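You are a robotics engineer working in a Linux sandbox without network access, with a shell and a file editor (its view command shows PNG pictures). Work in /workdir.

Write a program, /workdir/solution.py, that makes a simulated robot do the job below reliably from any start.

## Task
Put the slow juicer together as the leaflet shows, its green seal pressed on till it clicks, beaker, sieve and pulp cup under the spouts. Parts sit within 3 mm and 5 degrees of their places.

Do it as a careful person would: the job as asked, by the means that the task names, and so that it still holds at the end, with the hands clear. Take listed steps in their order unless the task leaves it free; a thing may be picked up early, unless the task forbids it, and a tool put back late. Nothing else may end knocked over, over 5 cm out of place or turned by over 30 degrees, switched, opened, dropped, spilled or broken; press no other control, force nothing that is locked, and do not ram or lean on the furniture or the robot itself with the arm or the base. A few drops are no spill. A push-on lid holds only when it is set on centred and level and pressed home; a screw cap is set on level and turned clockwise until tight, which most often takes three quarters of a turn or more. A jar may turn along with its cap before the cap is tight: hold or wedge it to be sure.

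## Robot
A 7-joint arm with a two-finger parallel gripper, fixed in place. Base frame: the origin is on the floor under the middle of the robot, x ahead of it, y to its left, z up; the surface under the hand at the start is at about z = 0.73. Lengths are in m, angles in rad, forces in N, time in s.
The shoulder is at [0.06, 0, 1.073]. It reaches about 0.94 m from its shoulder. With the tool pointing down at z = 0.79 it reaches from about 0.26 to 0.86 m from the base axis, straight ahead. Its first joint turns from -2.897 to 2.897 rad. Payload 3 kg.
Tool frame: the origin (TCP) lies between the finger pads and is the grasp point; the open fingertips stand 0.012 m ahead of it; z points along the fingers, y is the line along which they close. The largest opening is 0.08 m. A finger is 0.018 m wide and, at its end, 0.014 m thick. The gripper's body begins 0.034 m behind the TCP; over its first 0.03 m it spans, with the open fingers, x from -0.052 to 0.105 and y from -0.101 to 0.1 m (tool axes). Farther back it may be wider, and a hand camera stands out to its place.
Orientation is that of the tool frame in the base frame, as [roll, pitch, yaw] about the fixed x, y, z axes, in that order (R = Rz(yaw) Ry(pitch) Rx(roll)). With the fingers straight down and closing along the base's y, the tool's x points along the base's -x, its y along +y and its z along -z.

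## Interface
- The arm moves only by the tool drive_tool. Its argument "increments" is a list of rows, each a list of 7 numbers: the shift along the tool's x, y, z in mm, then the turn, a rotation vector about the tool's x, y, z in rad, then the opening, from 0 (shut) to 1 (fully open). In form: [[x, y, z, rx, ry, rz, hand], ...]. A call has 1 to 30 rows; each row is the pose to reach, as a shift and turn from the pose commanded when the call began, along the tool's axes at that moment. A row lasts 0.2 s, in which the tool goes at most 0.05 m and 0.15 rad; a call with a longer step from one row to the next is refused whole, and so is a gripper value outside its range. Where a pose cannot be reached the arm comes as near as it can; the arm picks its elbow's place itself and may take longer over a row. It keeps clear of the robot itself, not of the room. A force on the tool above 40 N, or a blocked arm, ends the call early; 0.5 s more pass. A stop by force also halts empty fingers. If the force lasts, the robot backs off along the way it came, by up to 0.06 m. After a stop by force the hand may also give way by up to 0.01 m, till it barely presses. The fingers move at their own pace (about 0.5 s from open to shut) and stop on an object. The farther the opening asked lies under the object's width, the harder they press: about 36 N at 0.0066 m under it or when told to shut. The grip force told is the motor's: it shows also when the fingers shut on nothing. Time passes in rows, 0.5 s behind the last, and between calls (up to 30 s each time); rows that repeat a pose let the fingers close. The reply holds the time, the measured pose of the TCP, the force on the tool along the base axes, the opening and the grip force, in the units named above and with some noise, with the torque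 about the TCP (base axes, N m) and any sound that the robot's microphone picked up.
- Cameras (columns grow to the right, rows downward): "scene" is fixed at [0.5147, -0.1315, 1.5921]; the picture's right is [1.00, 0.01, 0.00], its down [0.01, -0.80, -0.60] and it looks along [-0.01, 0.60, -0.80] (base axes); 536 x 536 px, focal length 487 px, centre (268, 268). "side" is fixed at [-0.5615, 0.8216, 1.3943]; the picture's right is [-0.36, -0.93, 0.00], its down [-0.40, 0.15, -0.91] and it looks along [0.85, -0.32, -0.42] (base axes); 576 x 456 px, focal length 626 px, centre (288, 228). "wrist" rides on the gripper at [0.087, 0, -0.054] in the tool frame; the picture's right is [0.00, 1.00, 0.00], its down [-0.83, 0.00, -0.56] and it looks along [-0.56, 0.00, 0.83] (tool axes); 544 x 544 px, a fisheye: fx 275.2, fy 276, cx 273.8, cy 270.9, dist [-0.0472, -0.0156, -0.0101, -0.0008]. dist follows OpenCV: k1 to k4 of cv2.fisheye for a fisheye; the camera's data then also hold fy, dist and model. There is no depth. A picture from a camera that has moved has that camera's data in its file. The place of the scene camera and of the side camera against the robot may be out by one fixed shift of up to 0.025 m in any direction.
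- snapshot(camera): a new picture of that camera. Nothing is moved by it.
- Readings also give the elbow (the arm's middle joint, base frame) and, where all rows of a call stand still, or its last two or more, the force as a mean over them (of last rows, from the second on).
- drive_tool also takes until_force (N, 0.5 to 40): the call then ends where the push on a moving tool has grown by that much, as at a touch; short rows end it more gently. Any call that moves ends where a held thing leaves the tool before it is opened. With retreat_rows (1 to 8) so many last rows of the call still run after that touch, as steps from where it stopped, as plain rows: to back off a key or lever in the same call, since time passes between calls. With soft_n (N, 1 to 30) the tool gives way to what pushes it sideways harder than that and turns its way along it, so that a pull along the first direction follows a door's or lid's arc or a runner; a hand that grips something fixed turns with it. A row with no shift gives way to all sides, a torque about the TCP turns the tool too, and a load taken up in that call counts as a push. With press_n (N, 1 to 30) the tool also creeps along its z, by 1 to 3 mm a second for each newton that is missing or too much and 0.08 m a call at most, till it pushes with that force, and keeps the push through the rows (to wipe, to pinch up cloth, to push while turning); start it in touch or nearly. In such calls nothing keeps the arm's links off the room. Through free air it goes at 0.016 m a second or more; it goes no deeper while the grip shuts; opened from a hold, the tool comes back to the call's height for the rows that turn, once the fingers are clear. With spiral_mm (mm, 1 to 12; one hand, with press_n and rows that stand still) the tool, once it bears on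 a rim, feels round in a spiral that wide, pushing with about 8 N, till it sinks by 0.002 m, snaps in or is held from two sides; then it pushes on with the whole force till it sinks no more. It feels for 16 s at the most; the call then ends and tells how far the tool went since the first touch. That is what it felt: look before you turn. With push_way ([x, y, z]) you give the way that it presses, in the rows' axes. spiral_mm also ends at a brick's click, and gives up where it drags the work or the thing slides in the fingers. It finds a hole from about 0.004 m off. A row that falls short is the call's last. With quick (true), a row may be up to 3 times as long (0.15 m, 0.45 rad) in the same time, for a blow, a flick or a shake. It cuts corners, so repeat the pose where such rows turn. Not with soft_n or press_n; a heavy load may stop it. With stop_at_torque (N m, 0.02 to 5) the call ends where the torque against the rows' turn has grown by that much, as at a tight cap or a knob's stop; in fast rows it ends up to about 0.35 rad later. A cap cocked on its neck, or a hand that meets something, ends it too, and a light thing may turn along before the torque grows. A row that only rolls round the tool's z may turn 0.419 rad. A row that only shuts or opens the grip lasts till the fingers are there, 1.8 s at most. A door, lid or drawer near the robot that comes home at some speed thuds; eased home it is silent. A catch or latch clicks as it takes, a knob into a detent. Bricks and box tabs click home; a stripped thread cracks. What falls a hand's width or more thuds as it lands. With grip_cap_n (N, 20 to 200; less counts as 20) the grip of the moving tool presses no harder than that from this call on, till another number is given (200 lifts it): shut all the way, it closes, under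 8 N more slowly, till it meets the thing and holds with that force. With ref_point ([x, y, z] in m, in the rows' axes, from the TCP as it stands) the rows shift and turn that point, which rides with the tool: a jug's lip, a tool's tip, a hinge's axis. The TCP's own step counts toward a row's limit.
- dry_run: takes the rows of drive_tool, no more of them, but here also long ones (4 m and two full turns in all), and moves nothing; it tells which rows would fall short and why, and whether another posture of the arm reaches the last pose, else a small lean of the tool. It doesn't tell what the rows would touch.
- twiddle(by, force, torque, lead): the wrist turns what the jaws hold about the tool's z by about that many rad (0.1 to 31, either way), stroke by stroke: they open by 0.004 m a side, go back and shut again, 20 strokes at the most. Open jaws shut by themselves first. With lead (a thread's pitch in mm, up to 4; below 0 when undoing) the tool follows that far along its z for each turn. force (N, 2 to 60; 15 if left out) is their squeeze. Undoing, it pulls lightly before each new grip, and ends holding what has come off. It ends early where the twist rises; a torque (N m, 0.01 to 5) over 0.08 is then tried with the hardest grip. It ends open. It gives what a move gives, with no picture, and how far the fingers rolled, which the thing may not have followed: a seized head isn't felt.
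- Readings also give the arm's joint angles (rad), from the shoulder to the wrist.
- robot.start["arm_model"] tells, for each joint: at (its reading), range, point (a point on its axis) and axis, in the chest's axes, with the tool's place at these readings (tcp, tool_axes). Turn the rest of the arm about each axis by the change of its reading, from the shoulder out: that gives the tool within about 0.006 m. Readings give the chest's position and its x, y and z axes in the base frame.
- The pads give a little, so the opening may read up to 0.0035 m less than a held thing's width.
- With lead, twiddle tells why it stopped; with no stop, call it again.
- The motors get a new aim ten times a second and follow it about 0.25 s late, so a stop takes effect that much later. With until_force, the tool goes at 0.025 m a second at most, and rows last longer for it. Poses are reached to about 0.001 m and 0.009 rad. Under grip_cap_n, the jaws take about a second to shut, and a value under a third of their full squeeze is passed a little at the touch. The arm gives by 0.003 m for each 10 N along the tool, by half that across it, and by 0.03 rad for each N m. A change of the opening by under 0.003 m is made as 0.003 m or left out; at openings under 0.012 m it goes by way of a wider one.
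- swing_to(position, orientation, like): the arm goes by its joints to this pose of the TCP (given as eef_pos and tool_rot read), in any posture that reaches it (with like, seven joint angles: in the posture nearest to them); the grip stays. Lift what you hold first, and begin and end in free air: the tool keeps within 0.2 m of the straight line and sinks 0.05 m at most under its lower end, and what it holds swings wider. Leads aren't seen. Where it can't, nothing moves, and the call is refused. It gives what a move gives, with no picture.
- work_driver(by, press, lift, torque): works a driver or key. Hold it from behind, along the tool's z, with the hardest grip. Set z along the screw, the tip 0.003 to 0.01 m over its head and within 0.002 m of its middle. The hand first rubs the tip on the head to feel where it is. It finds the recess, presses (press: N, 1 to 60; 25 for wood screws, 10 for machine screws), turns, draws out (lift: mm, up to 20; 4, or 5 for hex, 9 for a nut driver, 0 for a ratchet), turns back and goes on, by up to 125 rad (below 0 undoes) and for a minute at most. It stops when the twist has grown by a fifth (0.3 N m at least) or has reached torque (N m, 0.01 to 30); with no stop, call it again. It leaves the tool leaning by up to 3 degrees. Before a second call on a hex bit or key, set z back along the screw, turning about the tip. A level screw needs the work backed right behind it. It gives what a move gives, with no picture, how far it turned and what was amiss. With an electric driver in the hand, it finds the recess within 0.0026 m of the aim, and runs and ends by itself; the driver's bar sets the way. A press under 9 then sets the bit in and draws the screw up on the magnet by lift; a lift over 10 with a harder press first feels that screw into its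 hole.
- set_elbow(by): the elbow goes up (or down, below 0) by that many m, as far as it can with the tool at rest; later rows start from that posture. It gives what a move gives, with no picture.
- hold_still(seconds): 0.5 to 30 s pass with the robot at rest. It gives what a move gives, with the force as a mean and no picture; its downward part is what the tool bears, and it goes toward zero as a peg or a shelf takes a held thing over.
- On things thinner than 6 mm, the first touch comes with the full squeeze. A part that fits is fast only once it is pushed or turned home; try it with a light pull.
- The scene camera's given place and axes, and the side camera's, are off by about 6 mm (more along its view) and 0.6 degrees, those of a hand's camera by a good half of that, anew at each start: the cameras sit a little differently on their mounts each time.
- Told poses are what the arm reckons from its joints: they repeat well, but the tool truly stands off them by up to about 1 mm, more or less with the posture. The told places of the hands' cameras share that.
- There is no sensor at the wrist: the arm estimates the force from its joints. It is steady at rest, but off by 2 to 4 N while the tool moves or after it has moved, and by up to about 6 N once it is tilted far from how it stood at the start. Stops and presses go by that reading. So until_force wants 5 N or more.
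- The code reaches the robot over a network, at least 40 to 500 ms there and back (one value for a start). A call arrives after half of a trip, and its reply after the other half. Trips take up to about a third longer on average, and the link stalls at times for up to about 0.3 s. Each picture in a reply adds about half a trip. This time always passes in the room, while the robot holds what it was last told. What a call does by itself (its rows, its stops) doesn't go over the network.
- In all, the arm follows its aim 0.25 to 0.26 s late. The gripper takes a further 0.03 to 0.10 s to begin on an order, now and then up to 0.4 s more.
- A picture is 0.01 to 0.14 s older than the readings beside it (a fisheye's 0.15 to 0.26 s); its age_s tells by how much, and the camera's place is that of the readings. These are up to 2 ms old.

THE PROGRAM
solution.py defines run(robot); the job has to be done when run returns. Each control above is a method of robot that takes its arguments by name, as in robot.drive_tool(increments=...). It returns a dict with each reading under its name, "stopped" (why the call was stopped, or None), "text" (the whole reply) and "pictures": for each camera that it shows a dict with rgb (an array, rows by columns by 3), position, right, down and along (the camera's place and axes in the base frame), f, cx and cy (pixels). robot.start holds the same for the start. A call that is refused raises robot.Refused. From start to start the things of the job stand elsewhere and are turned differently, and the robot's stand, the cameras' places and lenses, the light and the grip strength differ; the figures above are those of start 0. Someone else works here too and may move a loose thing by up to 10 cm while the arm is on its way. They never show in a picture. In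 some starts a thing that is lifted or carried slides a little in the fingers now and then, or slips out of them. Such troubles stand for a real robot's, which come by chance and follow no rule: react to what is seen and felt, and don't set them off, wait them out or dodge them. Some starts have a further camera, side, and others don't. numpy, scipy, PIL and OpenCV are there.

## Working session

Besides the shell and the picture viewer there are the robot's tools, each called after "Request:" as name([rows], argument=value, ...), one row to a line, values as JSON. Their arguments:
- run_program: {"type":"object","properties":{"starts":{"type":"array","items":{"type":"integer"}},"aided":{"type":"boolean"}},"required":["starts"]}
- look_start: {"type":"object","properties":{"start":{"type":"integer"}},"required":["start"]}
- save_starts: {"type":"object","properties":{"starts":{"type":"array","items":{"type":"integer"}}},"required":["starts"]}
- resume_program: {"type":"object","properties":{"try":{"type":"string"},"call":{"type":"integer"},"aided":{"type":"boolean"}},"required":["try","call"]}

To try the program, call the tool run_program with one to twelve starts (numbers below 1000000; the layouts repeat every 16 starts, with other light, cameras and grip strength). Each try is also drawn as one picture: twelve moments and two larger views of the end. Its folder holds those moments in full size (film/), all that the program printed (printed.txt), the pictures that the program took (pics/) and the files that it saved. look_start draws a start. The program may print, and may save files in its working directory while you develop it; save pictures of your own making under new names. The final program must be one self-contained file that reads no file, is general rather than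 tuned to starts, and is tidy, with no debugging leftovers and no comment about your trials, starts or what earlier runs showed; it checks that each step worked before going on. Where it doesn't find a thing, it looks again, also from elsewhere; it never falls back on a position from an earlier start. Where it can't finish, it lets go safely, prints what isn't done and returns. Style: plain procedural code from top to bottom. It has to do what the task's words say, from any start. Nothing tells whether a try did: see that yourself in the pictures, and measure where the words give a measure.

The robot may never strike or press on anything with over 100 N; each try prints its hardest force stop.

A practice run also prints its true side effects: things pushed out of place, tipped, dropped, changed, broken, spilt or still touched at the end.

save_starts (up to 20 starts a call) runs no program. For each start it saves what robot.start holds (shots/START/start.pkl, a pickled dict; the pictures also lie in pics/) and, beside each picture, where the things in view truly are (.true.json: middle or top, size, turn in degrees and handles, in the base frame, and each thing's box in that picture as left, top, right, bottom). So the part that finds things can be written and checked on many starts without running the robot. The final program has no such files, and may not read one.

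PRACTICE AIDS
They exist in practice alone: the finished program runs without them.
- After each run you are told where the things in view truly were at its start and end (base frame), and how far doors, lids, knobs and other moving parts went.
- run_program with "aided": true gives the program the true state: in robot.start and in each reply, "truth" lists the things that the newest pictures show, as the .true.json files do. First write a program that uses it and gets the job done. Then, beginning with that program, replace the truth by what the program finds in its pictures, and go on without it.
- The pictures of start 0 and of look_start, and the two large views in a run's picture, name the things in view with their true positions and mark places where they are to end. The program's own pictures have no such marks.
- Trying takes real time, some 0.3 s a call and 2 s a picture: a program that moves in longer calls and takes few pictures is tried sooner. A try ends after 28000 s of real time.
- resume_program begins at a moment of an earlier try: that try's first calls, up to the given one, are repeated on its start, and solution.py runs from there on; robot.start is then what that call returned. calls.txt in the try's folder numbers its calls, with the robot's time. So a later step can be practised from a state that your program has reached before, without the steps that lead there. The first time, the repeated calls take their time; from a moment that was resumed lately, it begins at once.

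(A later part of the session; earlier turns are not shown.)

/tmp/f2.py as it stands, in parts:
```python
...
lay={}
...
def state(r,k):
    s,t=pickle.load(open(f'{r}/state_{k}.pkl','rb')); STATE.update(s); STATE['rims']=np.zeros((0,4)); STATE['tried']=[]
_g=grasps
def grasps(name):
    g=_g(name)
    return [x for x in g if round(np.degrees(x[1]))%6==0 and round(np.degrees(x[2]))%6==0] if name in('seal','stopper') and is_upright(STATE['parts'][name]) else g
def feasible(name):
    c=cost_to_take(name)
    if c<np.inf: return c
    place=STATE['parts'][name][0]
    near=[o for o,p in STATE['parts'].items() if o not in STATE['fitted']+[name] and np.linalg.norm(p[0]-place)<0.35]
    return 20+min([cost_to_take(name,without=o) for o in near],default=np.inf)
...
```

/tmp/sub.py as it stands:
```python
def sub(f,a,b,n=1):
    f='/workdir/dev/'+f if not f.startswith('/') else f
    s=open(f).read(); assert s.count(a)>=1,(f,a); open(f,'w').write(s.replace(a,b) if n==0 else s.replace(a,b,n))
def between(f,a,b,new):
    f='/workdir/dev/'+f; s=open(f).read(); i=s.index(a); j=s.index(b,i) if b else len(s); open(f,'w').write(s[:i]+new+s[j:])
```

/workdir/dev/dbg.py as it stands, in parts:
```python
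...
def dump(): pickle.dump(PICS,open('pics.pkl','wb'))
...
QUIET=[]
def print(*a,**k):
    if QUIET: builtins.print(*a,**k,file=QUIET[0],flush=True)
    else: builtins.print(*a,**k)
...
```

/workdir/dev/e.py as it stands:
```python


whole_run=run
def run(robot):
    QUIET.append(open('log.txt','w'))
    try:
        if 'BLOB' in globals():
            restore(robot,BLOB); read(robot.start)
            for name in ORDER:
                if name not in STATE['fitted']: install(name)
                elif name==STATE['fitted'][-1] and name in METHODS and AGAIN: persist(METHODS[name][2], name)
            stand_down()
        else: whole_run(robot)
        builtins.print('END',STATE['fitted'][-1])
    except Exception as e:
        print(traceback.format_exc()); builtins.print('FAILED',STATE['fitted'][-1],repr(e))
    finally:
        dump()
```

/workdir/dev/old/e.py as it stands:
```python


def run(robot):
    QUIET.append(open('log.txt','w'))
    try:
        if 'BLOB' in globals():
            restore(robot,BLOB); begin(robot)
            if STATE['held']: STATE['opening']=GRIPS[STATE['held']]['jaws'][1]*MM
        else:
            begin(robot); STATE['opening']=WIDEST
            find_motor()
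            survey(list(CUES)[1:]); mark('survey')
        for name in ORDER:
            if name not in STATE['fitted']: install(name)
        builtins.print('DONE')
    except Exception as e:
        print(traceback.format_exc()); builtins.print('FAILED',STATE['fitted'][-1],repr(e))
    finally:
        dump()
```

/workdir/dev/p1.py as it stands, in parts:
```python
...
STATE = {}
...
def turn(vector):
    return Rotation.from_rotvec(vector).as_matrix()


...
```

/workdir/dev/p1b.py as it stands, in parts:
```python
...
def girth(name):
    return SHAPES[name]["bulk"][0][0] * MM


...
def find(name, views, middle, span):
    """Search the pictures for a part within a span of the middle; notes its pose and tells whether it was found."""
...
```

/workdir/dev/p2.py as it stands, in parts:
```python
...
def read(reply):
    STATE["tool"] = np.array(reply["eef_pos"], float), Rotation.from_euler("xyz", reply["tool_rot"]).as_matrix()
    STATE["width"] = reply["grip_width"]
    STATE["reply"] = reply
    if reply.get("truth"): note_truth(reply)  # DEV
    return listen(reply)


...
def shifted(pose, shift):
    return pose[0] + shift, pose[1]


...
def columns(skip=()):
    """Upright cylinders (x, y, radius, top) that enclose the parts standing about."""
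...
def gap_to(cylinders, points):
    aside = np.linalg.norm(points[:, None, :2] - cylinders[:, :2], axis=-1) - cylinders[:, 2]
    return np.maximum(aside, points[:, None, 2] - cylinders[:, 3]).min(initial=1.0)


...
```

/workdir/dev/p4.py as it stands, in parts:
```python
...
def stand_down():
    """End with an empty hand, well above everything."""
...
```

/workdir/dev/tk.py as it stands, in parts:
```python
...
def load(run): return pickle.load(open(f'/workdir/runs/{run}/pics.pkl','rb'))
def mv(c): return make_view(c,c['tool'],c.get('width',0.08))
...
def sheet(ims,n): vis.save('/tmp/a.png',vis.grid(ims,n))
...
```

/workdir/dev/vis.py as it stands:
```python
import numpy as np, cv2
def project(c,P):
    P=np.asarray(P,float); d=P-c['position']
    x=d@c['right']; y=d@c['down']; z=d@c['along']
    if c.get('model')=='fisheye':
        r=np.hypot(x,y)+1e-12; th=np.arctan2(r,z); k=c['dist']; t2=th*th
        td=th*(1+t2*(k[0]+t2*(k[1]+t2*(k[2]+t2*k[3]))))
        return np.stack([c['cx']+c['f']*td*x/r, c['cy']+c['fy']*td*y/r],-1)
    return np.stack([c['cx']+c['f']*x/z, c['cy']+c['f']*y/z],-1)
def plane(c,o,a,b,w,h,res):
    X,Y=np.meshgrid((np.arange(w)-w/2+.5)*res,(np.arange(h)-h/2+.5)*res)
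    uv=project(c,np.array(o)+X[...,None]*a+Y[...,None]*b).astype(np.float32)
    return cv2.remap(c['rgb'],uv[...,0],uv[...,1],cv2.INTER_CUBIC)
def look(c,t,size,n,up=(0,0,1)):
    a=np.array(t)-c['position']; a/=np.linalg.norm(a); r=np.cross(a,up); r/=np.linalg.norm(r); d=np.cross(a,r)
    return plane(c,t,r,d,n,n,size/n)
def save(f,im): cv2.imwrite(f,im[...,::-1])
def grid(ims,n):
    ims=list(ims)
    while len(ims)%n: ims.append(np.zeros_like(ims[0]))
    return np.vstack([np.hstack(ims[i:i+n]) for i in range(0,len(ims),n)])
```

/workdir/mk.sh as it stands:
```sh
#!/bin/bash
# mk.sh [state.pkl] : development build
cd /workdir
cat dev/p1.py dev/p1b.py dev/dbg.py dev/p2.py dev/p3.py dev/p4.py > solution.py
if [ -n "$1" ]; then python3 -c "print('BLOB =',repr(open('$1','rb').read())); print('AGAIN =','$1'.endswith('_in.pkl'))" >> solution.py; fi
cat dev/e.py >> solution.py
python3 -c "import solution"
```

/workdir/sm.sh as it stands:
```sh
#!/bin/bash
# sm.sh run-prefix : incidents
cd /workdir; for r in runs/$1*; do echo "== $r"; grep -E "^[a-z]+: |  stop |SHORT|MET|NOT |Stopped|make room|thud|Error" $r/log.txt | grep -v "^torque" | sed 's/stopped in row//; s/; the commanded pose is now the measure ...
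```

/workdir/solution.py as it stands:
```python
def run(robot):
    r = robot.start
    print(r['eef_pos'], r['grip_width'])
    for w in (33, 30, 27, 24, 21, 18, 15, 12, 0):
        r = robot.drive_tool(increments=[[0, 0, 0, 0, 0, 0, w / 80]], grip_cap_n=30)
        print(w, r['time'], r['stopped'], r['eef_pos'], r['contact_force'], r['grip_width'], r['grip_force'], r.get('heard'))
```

```bash
cd /workdir; python3 - <<'P'
exec(open('/tmp/sub.py').read())
sub('/tmp/f2.py',"STATE['tried']=[]\n","STATE['tried']=[]\n    if 'edge' not in s:\n        m=STATE['parts']['motor']; STATE['edge']=(m[0]+m[1][:,1]*((np.array([0.78,0.71,0])-m[0])@m[1][:,1]),m[1][:,1])\n")
P
(timeout 560 python3 /tmp/f2.py 0 > /tmp/f2a.txt &  timeout 560 python3 /tmp/f2.py 1 > /tmp/f2b.txt; wait); tail -n +2 /tmp/f2a.txt; tail -n +2 /tmp/f2b.txt
```

```text
0 sieve 0.811 [2.8 0.  3.7 5.2 0.5 0.2 3.  3.2 1.4 4.7 3.6]
0 stopper 0.811 [3.8 3.3 6.5 inf 3.4 3.5 4.7 5.4 4.2 inf 3.7]
2 sieve 0.805 [2.7 3.1 0.8 0.3 0.4 0.3 inf 0.3 0.4 3.9 0.3]
2 stopper 0.805 [2.7 3.1 0.7 0.3 0.4 0.3 inf 0.3 0.4 3.9 0.3]
4 sieve 0.871 [ 5.5  4.1  5.7  4.4  8.3  4.4  5.1  6.1 20.4  4.6  3.8]
4 stopper 0.871 [ 5.2  4.1  5.3  4.3  8.3  4.5  4.9  5.9 20.4  4.7  3.9]
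6 sieve 0.725 [0.2 4.5 0.1 0.  3.  0.5 2.8 2.8 0.7 3.9 4. ]
6 stopper 0.725 [0.2 4.8 0.1 2.6 3.  3.3 2.8 3.4 0.8 4.1 4. ]
8 sieve 0.799 [4.4 3.7 5.8 2.1 4.  0.9 4.1 5.6 1.8 4.9 3.3]
8 stopper 0.799 [4.3 3.7 5.7 2.1 4.  0.8 4.1 5.5 1.8 2.4 3.3]
10 sieve 0.741 [0.6 0.6 0.6 1.7 0.7 0.5 1.3 1.6 0.9 1.6 0.7]
10 stopper 0.741 [0.6 0.6 0.6 1.7 0.7 0.6 1.3 1.6 0.9 1.6 0.7]
12 sieve 0.808 [ 2.7  0.3  3.   0.2  0.2 26.8 27.8  4.5  3.   2.7  3. ]
12 stopper 0.808 [2.7 0.  3.1 0.2 0.  inf 7.9 4.5 3.1 2.6 0. ]
14 sieve 0.737 [0.  0.  4.8 4.7 0.  0.  inf 0.3 2.  0.  0. ]
14 stopper 0.737 [0.  0.  4.8 4.7 0.  0.  inf 0.3 2.  0.  0. ]
1 sieve 0.794 [ 2.2  3.3  2.   1.9  4.3 21.6  3.4  3.5  3.3  7.8  5.8]
1 stopper 0.794 [ 2.2  3.3  2.   1.9  4.4 21.6  3.4  3.5  3.3  7.8  5.2]
3 sieve 0.831 [ 3.6 20.7  5.3  inf  5.8  5.4  3.4  3.4  4.   3.7  3.4]
3 stopper 0.831 [ 3.6 20.7  5.4 28.   5.8  5.5  3.4  3.4  4.   3.7 21. ]
5 sieve 0.75 [0.3 0.4 0.3 2.8 2.7 4.3 0.3 3.1 3.3 2.  0.2]
5 stopper 0.75 [0.3 0.4 0.3 2.8 2.7 4.3 0.3 3.1 3.3 2.  0.5]
7 sieve 0.876 [ 5.9  5.   4.2  3.2  3.8 28.2  3.6  3.9  4.4  4.2  inf]
7 stopper 0.876 [5.9 4.8 4.  3.6 3.8 inf 3.6 3.9 4.5 5.1 inf]
9 sieve 0.717 [0.6 0.5 0.2 0.3 0.3 0.1 1.6 0.3 1.6 0.2 1.2]
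9 stopper 0.717 [0.6 0.5 0.2 0.3 0.3 0.1 1.6 0.3 1.6 0.3 1.4]
11 sieve 0.877 [ inf 25.3 24.8 26.1  7.8  4.8  6.5 25.6 23.9  6.1 22.6]
11 stopper 0.877 [28.2 25.2 24.8 26.1  inf  6.6  6.9 25.2 24.   6.4 22.7]
13 sieve 0.772 [0.1 2.6 1.2 3.2 3.4 3.  1.  2.9 1.4 2.6 1.1]
13 stopper 0.772 [0.1 2.6 1.2 3.2 3.4 3.  1.  2.9 1.4 2.6 1.1]
15 sieve 0.659 [0.1 1.6 3.  3.  4.1 0.  0.  4.6 1.3 0.3 0.2]
15 stopper 0.659 [0.2 1.6 3.  3.  4.1 0.  0.  4.7 1.3 0.3 0.2]
```

```bash
cd /workdir; cat > /tmp/f3.py <<'P'
src=open('/tmp/f2.py').read().split("if __name__")[0]; exec(src)
rng=np.random.default_rng(int(sys.argv[1]))
prev=dict(zip(ORDER,('survey',)+ORDER[:-1]))
for name in [n for n in ORDER if n!='seal'][int(sys.argv[1])::2]:
    out=[]; bad=[]
    for L,r in sorted(lay.items()):
        state(r,prev[name]); p0=STATE['parts'][name]; ds=[]
        for _ in range(300):
            d=turn(rng.uniform(0,7)*Z)@X*rng.uniform(.03,.1); p=p0[0]+d
            if gap_to(columns([name]),p[None])>girth(name)+0.008 and (STATE['edge'][0]-p)@STATE['edge'][1]>0.04 and np.hypot(*(p-SHOULDER)[:2])<0.885: ds.append(d)
            if len(ds)==6: break
        for d in ds:
            state(r,prev[name]); STATE['parts'][name]=shifted(p0,d); c=feasible(name); out.append(c)
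            if np.isinf(c): bad.append((L,(d*1000).round()[:2].tolist(),round(float(np.hypot(*(p0[0]+d-SHOULDER)[:2])),3)))
    out=np.array(out); print(name,len(out),'inf',np.isinf(out).sum(),'room',((out>=20)&np.isfinite(out)).sum(),bad,flush=True)
P
(timeout 560 python3 /tmp/f3.py 0 > /tmp/f2a.txt &  timeout 560 python3 /tmp/f3.py 1 > /tmp/f2b.txt; wait); tail -n +2 /tmp/f2a.txt; tail -n +2 /tmp/f2b.txt
```

```text
beaker 96 inf 0 room 0 []
sieve 96 inf 2 room 2 [(8, [82.0, 47.0], 0.87), (8, [78.0, 42.0], 0.865)]
stopper 96 inf 0 room 9 []
strainer 96 inf 0 room 0 []
lid 96 inf 0 room 0 []
cup 96 inf 0 room 0 []
bowl 96 inf 0 room 0 []
frame 96 inf 0 room 0 []
auger 96 inf 0 room 0 []
pusher 96 inf 3 room 0 [(3, [19.0, 97.0], 0.865), (7, [52.0, 35.0], 0.877), (9, [37.0, 58.0], 0.874)]
```

```bash
cd /workdir; cat > dev/e_stop.py <<'P'


whole_run=run
class Done(Exception): pass
whole_install=install
def install(name):
    whole_install(name)
    if name=='stopper': raise Done()
def run(robot):
    QUIET.append(open('log.txt','w'))
    try: whole_run(robot)
    except Done: stand_down(); builtins.print('DONE')
    except Exception as e:
        print(traceback.format_exc()); builtins.print('FAILED',STATE['fitted'][-1],repr(e))
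    finally:
        dump()
P
cp dev/e_stop.py dev/e.py; ./mk.sh
```

```text
(no output)
```

Request:
run_program(starts=[224,208,240,256,272,288,229,242], aided=true)

```text
start 224: the program ran to its end; ended at 615 s after 334 calls; force stops 0; side effects: none; picture: runs/075_start224/film.png
truly, at the start (base frame, m): juicer motor middle [0.463, 0.392, 0.812], turned -45.0 degrees; juicer bowl middle [0.182, 0.521, 0.774], turned -45.0 degrees; wiper frame middle [0.243, 0.641, 0.762], turned -45.0 degrees; juicer strainer middle [0.358, 0.576, 0.765], turned -45.0 degrees; auger middle [0.617, 0.08, 0.771], turned -28.0 degrees; chute lid middle [0.535, 0.159, 0.781], turned -45.0 degrees; fruit pusher middle [0.778, 0.212, 0.773], turned -45.0 degrees; spout stopper middle [0.17, 0.372, 0.739], turned -41.0 degrees; juice beaker middle [0.603, 0.26, 0.775], turned -45.0 degrees; pulp cup middle [0.674, 0.175, 0.775], turned -45.0 degrees; froth sieve middle [0.738, 0.286, 0.747], turned -118.0 degrees; green seal middle [0.559, 0.64, 0.734], turned -107.0 degrees; right draining tray middle [0.639, 0.189, 0.736], turned -45.0 degrees
truly, at the end (base frame, m): juicer motor middle [0.463, 0.392, 0.812], turned -45.0 degrees; juicer bowl middle [0.476, 0.405, 0.892], turned -46.0 degrees; wiper frame middle [0.243, 0.641, 0.762], turned -45.0 degrees; juicer strainer middle [0.358, 0.576, 0.765], turned -45.0 degrees; auger middle [0.617, 0.08, 0.771], turned -28.0 degrees; chute lid middle [0.535, 0.159, 0.781], turned -45.0 degrees; fruit pusher middle [0.778, 0.212, 0.773], turned -45.0 degrees; spout stopper middle [0.394, 0.417, 0.89], turned 2.0 degrees; juice beaker middle [0.371, 0.42, 0.779], turned -80.0 degrees; pulp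 cup middle [0.489, 0.302, 0.779], turned 0.0 degrees; froth sieve middle [0.372, 0.421, 0.817], turned -23.0 degrees; green seal middle [0.559, 0.64, 0.734], turned -107.0 degrees
DONE

start 208: the program ran to its end; ended at 559 s after 270 calls; force stops 0; side effects: none; picture: runs/075_start208/film.png
truly, at the start (base frame, m): juicer motor middle [0.463, 0.392, 0.812], turned -45.0 degrees; juicer bowl middle [0.182, 0.521, 0.774], turned -45.0 degrees; wiper frame middle [0.243, 0.641, 0.762], turned -45.0 degrees; juicer strainer middle [0.358, 0.576, 0.765], turned -45.0 degrees; auger middle [0.617, 0.08, 0.771], turned -28.0 degrees; chute lid middle [0.535, 0.159, 0.781], turned -45.0 degrees; fruit pusher middle [0.778, 0.212, 0.773], turned -45.0 degrees; spout stopper middle [0.17, 0.372, 0.739], turned -41.0 degrees; juice beaker middle [0.603, 0.26, 0.775], turned -45.0 degrees; pulp cup middle [0.674, 0.175, 0.775], turned -45.0 degrees; froth sieve middle [0.738, 0.286, 0.747], turned -118.0 degrees; green seal middle [0.559, 0.64, 0.734], turned -107.0 degrees; right draining tray middle [0.639, 0.189, 0.736], turned -45.0 degrees
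truly, at the end (base frame, m): juicer motor middle [0.463, 0.392, 0.812], turned -45.0 degrees; juicer bowl middle [0.476, 0.404, 0.892], turned -44.0 degrees; wiper frame middle [0.243, 0.641, 0.762], turned -45.0 degrees; juicer strainer middle [0.358, 0.576, 0.765], turned -45.0 degrees; auger middle [0.617, 0.08, 0.771], turned -28.0 degrees; chute lid middle [0.535, 0.159, 0.781], turned -45.0 degrees; fruit pusher middle [0.778, 0.212, 0.773], turned -45.0 degrees; spout stopper middle [0.394, 0.415, 0.891], turned 1.0 degrees; juice beaker middle [0.373, 0.419, 0.779], turned -80.0 degrees; pulp cup middle [0.491, 0.302, 0.779], turned -10.0 degrees; froth sieve middle [0.373, 0.419, 0.817], turned -19.0 degrees; green seal middle [0.559, 0.64, 0.734], turned -107.0 degrees
DONE

start 240: the program ran to its end; ended at 535 s after 261 calls; force stops 0; side effects: none; picture: runs/075_start240/film.png
truly, at the start (base frame, m): juicer motor middle [0.463, 0.392, 0.812], turned -45.0 degrees; juicer bowl middle [0.182, 0.521, 0.774], turned -45.0 degrees; wiper frame middle [0.243, 0.641, 0.762], turned -45.0 degrees; juicer strainer middle [0.358, 0.576, 0.765], turned -45.0 degrees; auger middle [0.617, 0.08, 0.771], turned -28.0 degrees; chute lid middle [0.535, 0.159, 0.781], turned -45.0 degrees; fruit pusher middle [0.778, 0.212, 0.773], turned -45.0 degrees; spout stopper middle [0.17, 0.372, 0.739], turned -41.0 degrees; juice beaker middle [0.603, 0.26, 0.775], turned -45.0 degrees; pulp cup middle [0.674, 0.175, 0.775], turned -45.0 degrees; froth sieve middle [0.738, 0.286, 0.747], turned -118.0 degrees; green seal middle [0.559, 0.64, 0.734], turned -107.0 degrees; left draining tray middle [0.26, 0.568, 0.736], turned -45.0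 degrees
truly, at the end (base frame, m): juicer motor middle [0.463, 0.392, 0.812], turned -45.0 degrees; juicer bowl middle [0.476, 0.404, 0.892], turned -45.0 degrees; wiper frame middle [0.243, 0.641, 0.762], turned -45.0 degrees; juicer strainer middle [0.358, 0.576, 0.765], turned -45.0 degrees; auger middle [0.617, 0.08, 0.771], turned -28.0 degrees; chute lid middle [0.535, 0.159, 0.781], turned -45.0 degrees; fruit pusher middle [0.778, 0.212, 0.773], turned -45.0 degrees; spout stopper middle [0.394, 0.416, 0.891], turned 22.0 degrees; juice beaker middle [0.373, 0.419, 0.779], turned -80.0 degrees; pulp cup middle [0.49, 0.302, 0.779], turned 0.0 degrees; froth sieve middle [0.373, 0.42, 0.817], turned -23.0 degrees; green seal middle [0.559, 0.64, 0.734], turned -107.0 degrees
DONE

start 256: the program ran to its end; ended at 651 s after 283 calls; force stops 0; side effects: none; picture: runs/075_start256/film.png
truly, at the start (base frame, m): juicer motor middle [0.463, 0.392, 0.812], turned -45.0 degrees; juicer bowl middle [0.182, 0.521, 0.774], turned -45.0 degrees; wiper frame middle [0.243, 0.641, 0.762], turned -45.0 degrees; juicer strainer middle [0.358, 0.576, 0.765], turned -45.0 degrees; auger middle [0.617, 0.08, 0.771], turned -28.0 degrees; chute lid middle [0.535, 0.159, 0.781], turned -45.0 degrees; fruit pusher middle [0.778, 0.212, 0.773], turned -45.0 degrees; spout stopper middle [0.17, 0.372, 0.739], turned -41.0 degrees; juice beaker middle [0.603, 0.26, 0.775], turned -45.0 degrees; pulp cup middle [0.674, 0.175, 0.775], turned -45.0 degrees; froth sieve middle [0.738, 0.286, 0.747], turned -118.0 degrees; green seal middle [0.559, 0.64, 0.734], turned -107.0 degrees
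truly, at the end (base frame, m): juicer motor middle [0.463, 0.392, 0.812], turned -45.0 degrees; juicer bowl middle [0.476, 0.405, 0.892], turned -45.0 degrees; wiper frame middle [0.243, 0.641, 0.762], turned -45.0 degrees; juicer strainer middle [0.358, 0.576, 0.765], turned -45.0 degrees; auger middle [0.617, 0.08, 0.771], turned -28.0 degrees; chute lid middle [0.535, 0.159, 0.781], turned -45.0 degrees; fruit pusher middle [0.778, 0.212, 0.773], turned -45.0 degrees; spout stopper middle [0.394, 0.417, 0.891], turned 0.0 degrees; juice beaker middle [0.374, 0.419, 0.779], turned -90.0 degrees; pulp cup middle [0.49, 0.302, 0.779], turned -10.0 degrees; froth sieve middle [0.374, 0.419, 0.817], turned -24.0 degrees; green seal middle [0.559, 0.64, 0.734], turned -107.0 degrees
DONE

start 272: the program ran to its end; ended at 762 s after 345 calls; force stops 0; side effects: none; picture: runs/075_start272/film.png
truly, at the start (base frame, m): juicer motor middle [0.463, 0.392, 0.812], turned -45.0 degrees; juicer bowl middle [0.182, 0.521, 0.774], turned -45.0 degrees; wiper frame middle [0.243, 0.641, 0.762], turned -45.0 degrees; juicer strainer middle [0.358, 0.576, 0.765], turned -45.0 degrees; auger middle [0.617, 0.08, 0.771], turned -28.0 degrees; chute lid middle [0.535, 0.159, 0.781], turned -45.0 degrees; fruit pusher middle [0.778, 0.212, 0.773], turned -45.0 degrees; spout stopper middle [0.17, 0.372, 0.739], turned -41.0 degrees; juice beaker middle [0.603, 0.26, 0.775], turned -45.0 degrees; pulp cup middle [0.674, 0.175, 0.775], turned -45.0 degrees; froth sieve middle [0.738, 0.286, 0.747], turned -118.0 degrees; green seal middle [0.559, 0.64, 0.734], turned -107.0 degrees; right draining tray middle [0.639, 0.189, 0.736], turned -45.0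 degrees
truly, at the end (base frame, m): juicer motor middle [0.436, 0.38, 0.812], turned -40.0 degrees; juicer bowl middle [0.448, 0.393, 0.892], turned -40.0 degrees; wiper frame middle [0.243, 0.641, 0.762], turned -45.0 degrees; juicer strainer middle [0.358, 0.576, 0.765], turned -45.0 degrees; auger middle [0.617, 0.08, 0.771], turned -28.0 degrees; chute lid middle [0.535, 0.159, 0.781], turned -45.0 degrees; fruit pusher middle [0.778, 0.212, 0.773], turned -45.0 degrees; spout stopper middle [0.365, 0.397, 0.89], turned 6.0 degrees; juice beaker middle [0.344, 0.399, 0.779], turned -94.0 degrees; pulp cup middle [0.471, 0.293, 0.779], turned -8.0 degrees; froth sieve middle [0.345, 0.399, 0.817], turned -18.0 degrees; green seal middle [0.559, 0.64, 0.734], turned -107.0 degrees
DONE

start 288: the program ran to its end; ended at 604 s after 270 calls; force stops 0; side effects: none; picture: runs/075_start288/film.png
truly, at the start (base frame, m): juicer motor middle [0.463, 0.392, 0.812], turned -45.0 degrees; juicer bowl middle [0.182, 0.521, 0.774], turned -45.0 degrees; wiper frame middle [0.243, 0.641, 0.762], turned -45.0 degrees; juicer strainer middle [0.358, 0.576, 0.765], turned -45.0 degrees; auger middle [0.617, 0.08, 0.771], turned -28.0 degrees; chute lid middle [0.535, 0.159, 0.781], turned -45.0 degrees; fruit pusher middle [0.778, 0.212, 0.773], turned -45.0 degrees; spout stopper middle [0.17, 0.372, 0.739], turned -41.0 degrees; juice beaker middle [0.603, 0.26, 0.775], turned -45.0 degrees; pulp cup middle [0.674, 0.175, 0.775], turned -45.0 degrees; froth sieve middle [0.738, 0.286, 0.747], turned -118.0 degrees; green seal middle [0.559, 0.64, 0.734], turned -107.0 degrees; left draining tray middle [0.26, 0.568, 0.736], turned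 -45.0 degrees; right draining tray middle [0.639, 0.189, 0.736], turned -45.0 degrees
truly, at the end (base frame, m): juicer motor middle [0.463, 0.392, 0.812], turned -45.0 degrees; juicer bowl middle [0.476, 0.404, 0.892], turned -45.0 degrees; wiper frame middle [0.243, 0.641, 0.762], turned -45.0 degrees; juicer strainer middle [0.358, 0.576, 0.765], turned -45.0 degrees; auger middle [0.617, 0.08, 0.771], turned -28.0 degrees; chute lid middle [0.535, 0.159, 0.781], turned -45.0 degrees; fruit pusher middle [0.778, 0.212, 0.773], turned -45.0 degrees; spout stopper middle [0.394, 0.416, 0.89], turned 0.0 degrees; juice beaker middle [0.373, 0.42, 0.779], turned -80.0 degrees; pulp cup middle [0.49, 0.303, 0.779], turned 0.0 degrees; froth sieve middle [0.374, 0.42, 0.817], turned -23.0 degrees; green seal middle [0.559, 0.64, 0.734], turned -107.0 degrees
DONE

start 229: the program ran to its end; ended at 483 s after 231 calls; force stops 0; side effects: none; picture: runs/075_start229/film.png
truly, at the start (base frame, m): juicer motor middle [0.392, 0.392, 0.812], turned -45.0 degrees; juicer bowl middle [0.111, 0.521, 0.774], turned -45.0 degrees; wiper frame middle [0.172, 0.641, 0.762], turned -45.0 degrees; juicer strainer middle [0.287, 0.576, 0.765], turned -45.0 degrees; auger middle [0.545, 0.056, 0.771], turned -45.0 degrees; chute lid middle [0.464, 0.159, 0.781], turned -45.0 degrees; fruit pusher middle [0.718, 0.22, 0.773], turned 9.0 degrees; spout stopper middle [0.237, 0.477, 0.745], turned -45.0 degrees; juice beaker middle [0.532, 0.26, 0.775], turned -45.0 degrees; pulp cup middle [0.611, 0.144, 0.775], turned -145.0 degrees; froth sieve middle [0.636, 0.293, 0.747], turned -45.0 degrees; green seal middle [0.377, 0.678, 0.734],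 turned 168.0 degrees; right draining tray middle [0.568, 0.189, 0.736], turned -45.0 degrees
truly, at the end (base frame, m): juicer motor middle [0.392, 0.392, 0.812], turned -45.0 degrees; juicer bowl middle [0.404, 0.405, 0.892], turned -46.0 degrees; wiper frame middle [0.172, 0.641, 0.762], turned -45.0 degrees; juicer strainer middle [0.287, 0.576, 0.765], turned -45.0 degrees; auger middle [0.545, 0.056, 0.771], turned -45.0 degrees; chute lid middle [0.464, 0.159, 0.781], turned -45.0 degrees; fruit pusher middle [0.718, 0.22, 0.773], turned 9.0 degrees; spout stopper middle [0.322, 0.418, 0.89], turned -80.0 degrees; juice beaker middle [0.302, 0.419, 0.779], turned -80.0 degrees; pulp cup middle [0.419, 0.302, 0.779], turned -99.0 degrees; froth sieve middle [0.301, 0.419, 0.817], turned -142.0 degrees; green seal middle [0.377, 0.678, 0.734], turned 168.0 degrees
DONE

start 242: the program ran to its end; ended at 487 s after 237 calls; force stops 0; side effects: none; picture: runs/075_start242/film.png
truly, at the start (base frame, m): juicer motor middle [0.392, 0.392, 0.812], turned -45.0 degrees; juicer bowl middle [0.111, 0.521, 0.774], turned -45.0 degrees; wiper frame middle [0.172, 0.641, 0.762], turned -45.0 degrees; juicer strainer middle [0.287, 0.576, 0.765], turned -45.0 degrees; auger middle [0.542, 0.048, 0.771], turned -46.0 degrees; chute lid middle [0.464, 0.153, 0.781], turned -47.0 degrees; fruit pusher middle [0.708, 0.2, 0.773], turned -46.0 degrees; spout stopper middle [0.157, 0.343, 0.741], turned -155.0 degrees; juice beaker middle [0.535, 0.252, 0.775], turned -46.0 degrees; pulp cup middle [0.631, 0.122, 0.775], turned 169.0 degrees; froth sieve middle [0.64, 0.283, 0.747], turned -46.0 degrees; green seal middle [0.342,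 0.755, 0.734], turned 103.0 degrees; left draining tray middle [0.189, 0.568, 0.736], turned -45.0 degrees; right draining tray middle [0.569, 0.18, 0.736], turned -46.0 degrees; juicer leaflet middle [0.73, 0.694, 1.033], turned -45.0 degrees
truly, at the end (base frame, m): juicer motor middle [0.392, 0.392, 0.812], turned -45.0 degrees; juicer bowl middle [0.405, 0.404, 0.892], turned -44.0 degrees; wiper frame middle [0.172, 0.641, 0.762], turned -45.0 degrees; juicer strainer middle [0.287, 0.576, 0.765], turned -45.0 degrees; auger middle [0.542, 0.048, 0.771], turned -46.0 degrees; chute lid middle [0.464, 0.153, 0.781], turned -47.0 degrees; fruit pusher middle [0.708, 0.2, 0.773], turned -46.0 degrees; spout stopper middle [0.323, 0.414, 0.89], turned 150.0 degrees; juice beaker middle [0.302, 0.419, 0.779], turned -96.0 degrees; pulp cup middle [0.419, 0.302, 0.779], turned -156.0 degrees; froth sieve middle [0.303, 0.419, 0.817], turned -112.0 degrees; green seal middle [0.342, 0.755, 0.734], turned 103.0 degrees
DONE
```

```bash
cd /workdir; ./sm.sh 075; for r in runs/075*; do echo $r; grep -E "(LOCATE|take|gripped|grip|down|set down) stopper|   stopper " $r/log.txt | sed 's/  */ /g' | cut -c1-170; done
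```

```text
== runs/075_start208
== runs/075_start224
== runs/075_start229
== runs/075_start240
== runs/075_start242
== runs/075_start256
== runs/075_start272
motor: it was not found.
SHORT [0.1699 0.369 0.7638] [0.1696 0.369 0.7498] time: 520.4
elbow: [-0.
stopper: the arm fell short.
== runs/075_start288
runs/075_start208
 LOCATE stopper True [-10. -12. -9.] err [-0.6 -4.5 4. ] [(0.84, 0.76), (0.42, 0.86)]
 take stopper [ 0. 0. 24.] [45. -6.] True err [ 8.4 6.3 12.8] LYING [(0.66, 0.55), (0.42, 0.31)]
 take stopper [-11. 0. 13.] [220. -30.] False err [ 8.1 7.3 12.9] LYING [(0.71, 0.79), (0.42, 0.76)]
 gripped stopper t 397.3 p [0.1703, 0.3694, 0.7497] F [-1.6, -0.6, -1.2] w 0.0165 30.3
 set down stopper high by -0.2 t 413.1 p [0.1695, 0.5124, 0.7534] F [-1.5, -2.2, -0.8] w 0.0165 30.7
 take stopper [ 0. 0. 24.] [22. 20.] True err [12.3 0.3 12.7] LYING [(0.75, 0.57), (0.55, 0.57), (0.42, 0.56)]
 take stopper [ 0. 0. 24.] [10. 20.] True err [12. 0.9 12.6] LYING [(0.7, 0.68), (0.55, 0.67), (0.42, 0.68)]
 gripped stopper t 476.4 p [0.1573, 0.5094, 0.7506] F [-1.0, -1.6, -0.5] w 0.0165 30.6
 grip stopper [-19.4 0.2 17.8] moved [0.5 0. 2. ] [-0.1 1. 0.4] [0.85, 0.88, 0.23] true [-20.8 -0.1 16.3] tilt 1
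 down stopper [0. 0.] 0.0: high by 7.1 t 496.3 p [0.3879, 0.4204, 0.9102] F [-0.3, -1.5, 2.6] w 0.0163 29.6
 stopper [0.9 0.5 3.2] lean [-1.7 -1.7] 0.87
 stopper [1.1 0.3 0.7] lean [-2. -2.2] 0.92
runs/075_start224
 LOCATE stopper True [-10. -12. -13.] err [-1.1 -1.6 4. ] [(0.87, 0.8), (0.42, 0.75)]
 take stopper [ 0. 0. 24.] [45. 0.] True err [ 8. 9. 12.9] LYING [(0.71, 0.62), (0.42, 0.4)]
 take stopper [ 0. 0. 24.] [48. 20.] True err [ 7.3 8.6 12.8] LYING [(0.67, 0.73), (0.42, 0.73)]
 gripped stopper t 471.2 p [0.1617, 0.3629, 0.7458] F [0.5, -1.3, 0.9] w 0.0166 27.1
 grip stopper [-22.4 -0.8 16.5] moved [-2.6 -0.9 1.9] [ 0.4 -0.7 1.4] [0.81, 0.86, 0.6] true [-21.1 1.2 14.7] tilt 2
 down stopper [0. 0.] 0.0: high by 3.9 t 498.5 p [0.388, 0.422, 0.9094] F [1.0, -0.3, 5.0] w 0.0166 27.3
 stopper [0.9 1.2 1.4] lean [-5.4 -1.4] 0.81
 stopper [1.9 1.1 0.1] lean [-5.2 -3. ] 0.86
 stopper [2. 2.4 0.2] lean [-5.8 -4. ] 0.83
 stopper [ 2.1 1.8 -0.1] lean [-6.2 -1.8] 0.9
runs/075_start229
 take stopper [ 0. 0. 24.] [189. -42.] True err [-0.1 1.2 -0.1] [(0.92, 1.01), (0.55, 1.0), (0.42, 1.0)]
 gripped stopper t 399.8 p [0.2372, 0.4781, 0.7575] F [-1.0, -0.9, -0.8] w 0.0168 30.5
 grip stopper [-16.8 -0.4 17.6] moved [-0.7 -0.3 0.3] [ 0. -0.6 0.2] [0.85, 0.83, 0.54] true [-15.6 0.2 17.2] tilt 0
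 down stopper [0. 0.] 0.0: high by 4.9 t 414.5 p [0.3216, 0.4174, 0.908] F [-1.2, -3.1, 2.4] w 0.0165 30.9
 stopper [0.2 1.2 0.7] lean [-4.1 -1.5] 0.92
 stopper [ 0.7 2. -0. ] lean [-3.1 -1. ] 0.92
runs/075_start240
 LOCATE stopper True [ -7. -11. -9.] err [ 0.3 -1.8 4. ] [(0.88, 0.74), (0.42, 0.76)]
 take stopper [ 0. 0. 24.] [45. -6.] True err [ 8.3 8.1 12.9] LYING [(0.74, 0.66), (0.42, 0.37)]
 take stopper [-11. -0. 13.] [220. -36.] False err [ 7.5 8.7 13. ] LYING [(0.76, 0.79), (0.42, 0.77)]
 gripped stopper t 397.2 p [0.1696, 0.3695, 0.7498] F [0.2, -1.6, 3.0] w 0.017 32.8
 set down stopper high by -0.1 t 413.2 p [0.1681, 0.5141, 0.7538] F [2.5, -1.0, 4.6] w 0.0166 33.1
 take stopper [ 0. 0. 24.] [22. 20.] True err [10.8 3.4 12.6] LYING [(0.79, 0.87), (0.55, 0.87), (0.42, 0.84)]
 gripped stopper t 454.0 p [0.1582, 0.5107, 0.7503] F [1.7, -1.1, 3.0] w 0.0166 33.1
 grip stopper [-19.1 -1.7 15.7] moved [0.5 0.6 0.6] [-0.2 0.6 -1.1] [0.73, 0.69, 0.66] true [-21.1 -0.3 15.6] tilt 8
 down stopper [0. 0.] 0.0: high by 6.2 t 473.1 p [0.3866, 0.4213, 0.9084] F [0.1, 0.5, 6.1] w 0.0166 33.2
 stopper [1. 0.2 2.8] lean [-1.4 2.1] 0.82
 stopper [ 2. -0.4 0.8] lean [-1.9 -0.3] 0.87
runs/075_start242
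 take stopper [ 0. 0. 24.] [69. 0.] True err [ 1.8 0. -0.1] [(0.85, 0.9), (0.42, 0.9)]
 gripped stopper t 405.9 p [0.1585, 0.3431, 0.7542] F [1.0, -1.2, 1.1] w 0.0166 31.9
 grip stopper [-0.4 -0.6 27. ] moved [-0.4 -0.3 2.7] [ 0.3 -0.2 0. ] [0.73, 0.77, 0.32] true [-0.1 0.1 26.2] tilt 0
 down stopper [0. 0.] 0.0: high by 7.3 t 424.0 p [0.3236, 0.4136, 0.913] F [1.0, -0.3, 2.5] w 0.0166 31.8
 stopper [-0.1 0.7 0.8] lean [-2. -1.] 0.9
 stopper [ 1.1 1.1 -0. ] lean [-2.7 -1.6] 0.94
runs/075_start256
 LOCATE stopper True [ -9. -12. -9.] err [-3. -3.2 4. ] [(0.86, 0.75), (0.42, 0.84)]
 take stopper [ 0. 0. 24.] [45. -6.] True err [ 5.9 7.2 12.8] LYING [(0.7, 0.61), (0.42, 0.32)]
 take stopper [-11. 0. 13.] [220. -30.] False err [ 5.6 7.9 12.8] LYING [(0.75, 0.77), (0.42, 0.78)]
 gripped stopper t 474.3 p [0.1679, 0.3692, 0.7495] F [1.8, 1.6, 0.9] w 0.0166 27.2
 set down stopper high by -0.4 t 491.6 p [0.1657, 0.5156, 0.7535] F [0.7, -0.1, 3.7] w 0.0166 27.1
 take stopper [ 0. 0. 24.] [11. 20.] True err [ 9.4 0.1 12.7] LYING [(0.8, 0.64), (0.55, 0.64), (0.42, 0.64)]
 take stopper [ 0. 0. 24.] [-1. 20.] True err [ 9.1 -0.1 12.6] LYING [(0.77, 0.73), (0.55, 0.75), (0.42, 0.72)]
 gripped stopper t 558.6 p [0.1532, 0.5159, 0.7501] F [2.4, 0.7, 0.9] w 0.0168 17.7
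 grip stopper [-21. 0.5 14.5] moved [-1.1 1.2 -0.7] [-0.5 -0.5 -1.6] [0.71, 0.74, 0.47] true [-21.7 0. 15.7] tilt 0
 down stopper [0. 0.] 0.0: high by 6.5 t 581.1 p [0.387, 0.4233, 0.9102] F [0.7, 1.0, 3.8] w 0.0168 17.8
 stopper [ 1.3 -1.5 2.9] lean [-5.1 -0.4] 0.92
 stopper [ 2. -1.3 0.8] lean [-0.5 0.3] 0.93
runs/075_start272
 LOCATE stopper True [ -9. -11. -9.] err [-1. -3.7 4. ] [(0.87, 0.72), (0.42, 0.81)]
 take stopper [ 0. 0. 24.] [45. -6.] True err [ 7.9 7. 13. ] LYING [(0.71, 0.54), (0.42, 0.43)]
 take stopper [-11. -0. 13.] [220. -30.] False err [ 8.2 6.8 12.9] LYING [(0.69, 0.8), (0.42, 0.78)]
 take stopper [-11. 0. 13.] [220. -24.] False err [ 7.9 7. 13. ] LYING [(0.76, 0.8), (0.42, 0.79)]
 gripped stopper t 587.3 p [0.1702, 0.3693, 0.7499] F [-0.6, 0.7, 3.9] w 0.0168 19.4
 set down stopper high by -0.2 t 603.0 p [0.1722, 0.5086, 0.7538] F [-3.3, 0.7, 1.3] w 0.0168 20.1
 take stopper [ 0. 0. 24.] [50. 20.] True err [ 9.6 6.6 12.7] LYING [(0.79, 0.7), (0.55, 0.69), (0.42, 0.78)]
 take stopper [ 0. 0. 24.] [41. 20.] True err [ 9.4 6.7 12.8] LYING [(0.78, 0.92), (0.55, 0.93), (0.42, 0.91)]
 gripped stopper t 670.2 p [0.1636, 0.5, 0.7505] F [-0.6, 0.1, 1.7] w 0.0165 28.5
 grip stopper [-22. 0.8 17.8] moved [-2.4 0.7 2.4] [-0.3 -0.2 -0.6] [0.75, 0.81, 0.47] true [-20.5 -0.5 15.3] tilt 1
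 down stopper [0. 0.] 0.0: high by 4.6 t 692.7 p [0.3595, 0.4007, 0.9102] F [-0.4, 0.8, -0.9] w 0.0165 29.0
 stopper [1.2 2. 2.4] lean [-5.4 -5.7] 0.84
 stopper [1.2 1.5 0.6] lean [-4. -2.8] 0.85
runs/075_start288
 LOCATE stopper True [-10. -10. -9.] err [-2.7 -5. 4. ] [(0.86, 0.78), (0.42, 0.85)]
 take stopper [ 0. 0. 24.] [45. -6.] True err [ 6.3 5.7 12.8] LYING [(0.73, 0.56), (0.42, 0.37)]
 take stopper [-11. 0. 13.] [220. -36.] False err [ 6.1 6.6 12.9] LYING [(0.78, 0.79), (0.42, 0.8)]
 gripped stopper t 426.8 p [0.1684, 0.3686, 0.7502] F [-0.4, -1.1, 1.8] w 0.0165 28.3
 set down stopper high by 0.1 t 443.7 p [0.1659, 0.5136, 0.7542] F [-0.6, -1.9, 1.9] w 0.0165 28.1
 take stopper [ 0. 0. 24.] [10. 20.] True err [10.7 -1.9 12.7] LYING [(0.79, 0.53), (0.55, 0.53), (0.42, 0.55)]
 take stopper [ 0. 0. 24.] [-2. 20.] True err [10.7 -1.4 12.7] LYING [(0.79, 0.69), (0.55, 0.68), (0.42, 0.62)]
 gripped stopper t 512.3 p [0.1538, 0.513, 0.7503] F [2.0, -1.5, -0.1] w 0.0165 18.5
 grip stopper [-19.9 1.5 15.6] moved [-0. 1.1 0.3] [-0.5 -0.2 -1.1] [0.76, 0.59, 0.55] true [-20.5 -0.4 15.7] tilt 0
 down stopper [0. 0.] 0.0: high by 5.6 t 534.0 p [0.3866, 0.4219, 0.9084] F [-0.5, -0.3, 0.6] w 0.0165 18.2
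 stopper [1.3 0.5 0. ] lean [-5. -3.2] 0.89
 stopper [ 2.6 -0.2 0.4] lean [-4.7 -1.1] 0.91
```

```bash
cd /workdir; cat > /tmp/m2.py <<'P'
exec(open('/workdir/dev/tk.py').read())
ims=[]
for run in ('073_start217','073_start227','075_start272'):
    P=load(run)
    for k,c in enumerate(P[:16]):
        if k==0 or (c['name'] in('first','calibrate') and c['tool'][0][2]>1.06):
            TRUTH.clear()
            for t in c['truth'] or []: TRUTH[t['name']]=t
            STATE.update(mount=c['mount'],parts=dict(c['parts'])); DBG.clear()
            v=mv(c); place=c['tool'][0]
            f=find('motor',[v],place,0.25)
            print(run,k,c['name'],c['tool'][0],f,err('motor'),TRUTH.get('juicer motor',{}).get('centre'),[(round(d[1],2),round(d[2],2)) for d in DBG])
            if run=='073_start217': ims.append(cv2.resize(c['rgb'],(400,400)))
sheet(ims,3)
P
python3 /tmp/m2.py
```

```text
073_start217 0 first [0.57 0.31 1.08] True err [-1.8  2.2 -0. ] 0.5d [0.569, 0.286, 0.812] [(0.57, 0.7)]
073_start217 8 calibrate [0.42 0.03 1.08] False err [ 8.8 26.3 -0. ] -0.2d [0.555, 0.259, 0.812] [(0.42, 0.28)]
073_start217 9 calibrate [ 0.38 -0.18  1.08] False err [ 8.8 26.3 -0. ] -0.2d [0.555, 0.259, 0.812] [(0.42, 0.33)]
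073_start217 10 calibrate [ 0.25 -0.34  1.08] False err [ 8.8 26.3 -0. ] -0.2d [0.555, 0.259, 0.812] [(0.42, 0.1)]
073_start217 11 calibrate [ 0.06 -0.42  1.08] False err [ 8.8 26.3 -0. ] -0.2d [0.555, 0.259, 0.812] [(0.42, 0.1)]
073_start217 12 first [0.56 0.28 1.08] True err [-1.3  2.9 -0.1] 0.2d [0.555, 0.259, 0.812] [(0.51, 0.69), (0.42, 0.26)]
073_start227 0 first [0.56 0.41 1.08] True err [-1.8 -5.7  0.1] 0.2d [0.534, 0.392, 0.812] [(0.5, 0.67)]
073_start227 8 calibrate [0.38 0.3  1.08] False err [-62.  -73.6   0.1] -5.3d [0.597, 0.459, 0.812] [(0.42, 0.23), (0.42, 0.24)]
073_start227 9 calibrate [0.48 0.08 1.08] False err [-62.  -73.6   0.1] -5.3d [0.597, 0.459, 0.812] [(0.45, 0.29), (0.42, 0.27)]
073_start227 10 calibrate [ 0.46 -0.16  1.08] False err [-62.  -73.6   0.1] -5.3d [0.597, 0.459, 0.812] [(0.42, 0.21)]
073_start227 11 calibrate [ 0.33 -0.36  1.08] False err [-62.  -73.6   0.1] -5.3d [0.597, 0.459, 0.812] [(0.42, 0.1)]
073_start227 12 first [0.59 0.46 1.08] True err [ 2.  -6.7  0.1] 0.9d [0.597, 0.459, 0.812] [(0.65, 0.59), (0.42, 0.11)]
075_start272 0 first [0.48 0.38 1.08] True err [-1.9 -0.4  0.1] -0.1d [0.463, 0.392, 0.812] [(0.64, 0.71), (0.43, 0.35)]
075_start272 8 calibrate [ 0.46 -0.05  1.08] False err [19.9  6.8  0.1] -10.6d [0.436, 0.38, 0.812] [(0.42, 0.27), (0.42, 0.29)]
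075_start272 9 calibrate [ 0.38 -0.27  1.08] False err [19.9  6.8  0.1] -10.6d [0.436, 0.38, 0.812] [(0.42, 0.1)]
075_start272 10 calibrate [ 0.2  -0.42  1.08] False err [19.9  6.8  0.1] -10.6d [0.436, 0.38, 0.812] [(0.43, 0.28), (0.42, 0.1)]
075_start272 11 calibrate [-0.02 -0.46  1.08] False err [19.9  6.8  0.1] -10.6d [0.436, 0.38, 0.812] [(0.42, 0.1)]
075_start272 12 first [0.45 0.37 1.08] True err [-0.4 -2.1 -0. ] 1.8d [0.436, 0.38, 0.812] [(0.59, 0.59), (0.45, 0.25), (0.42, 0.36)]
```

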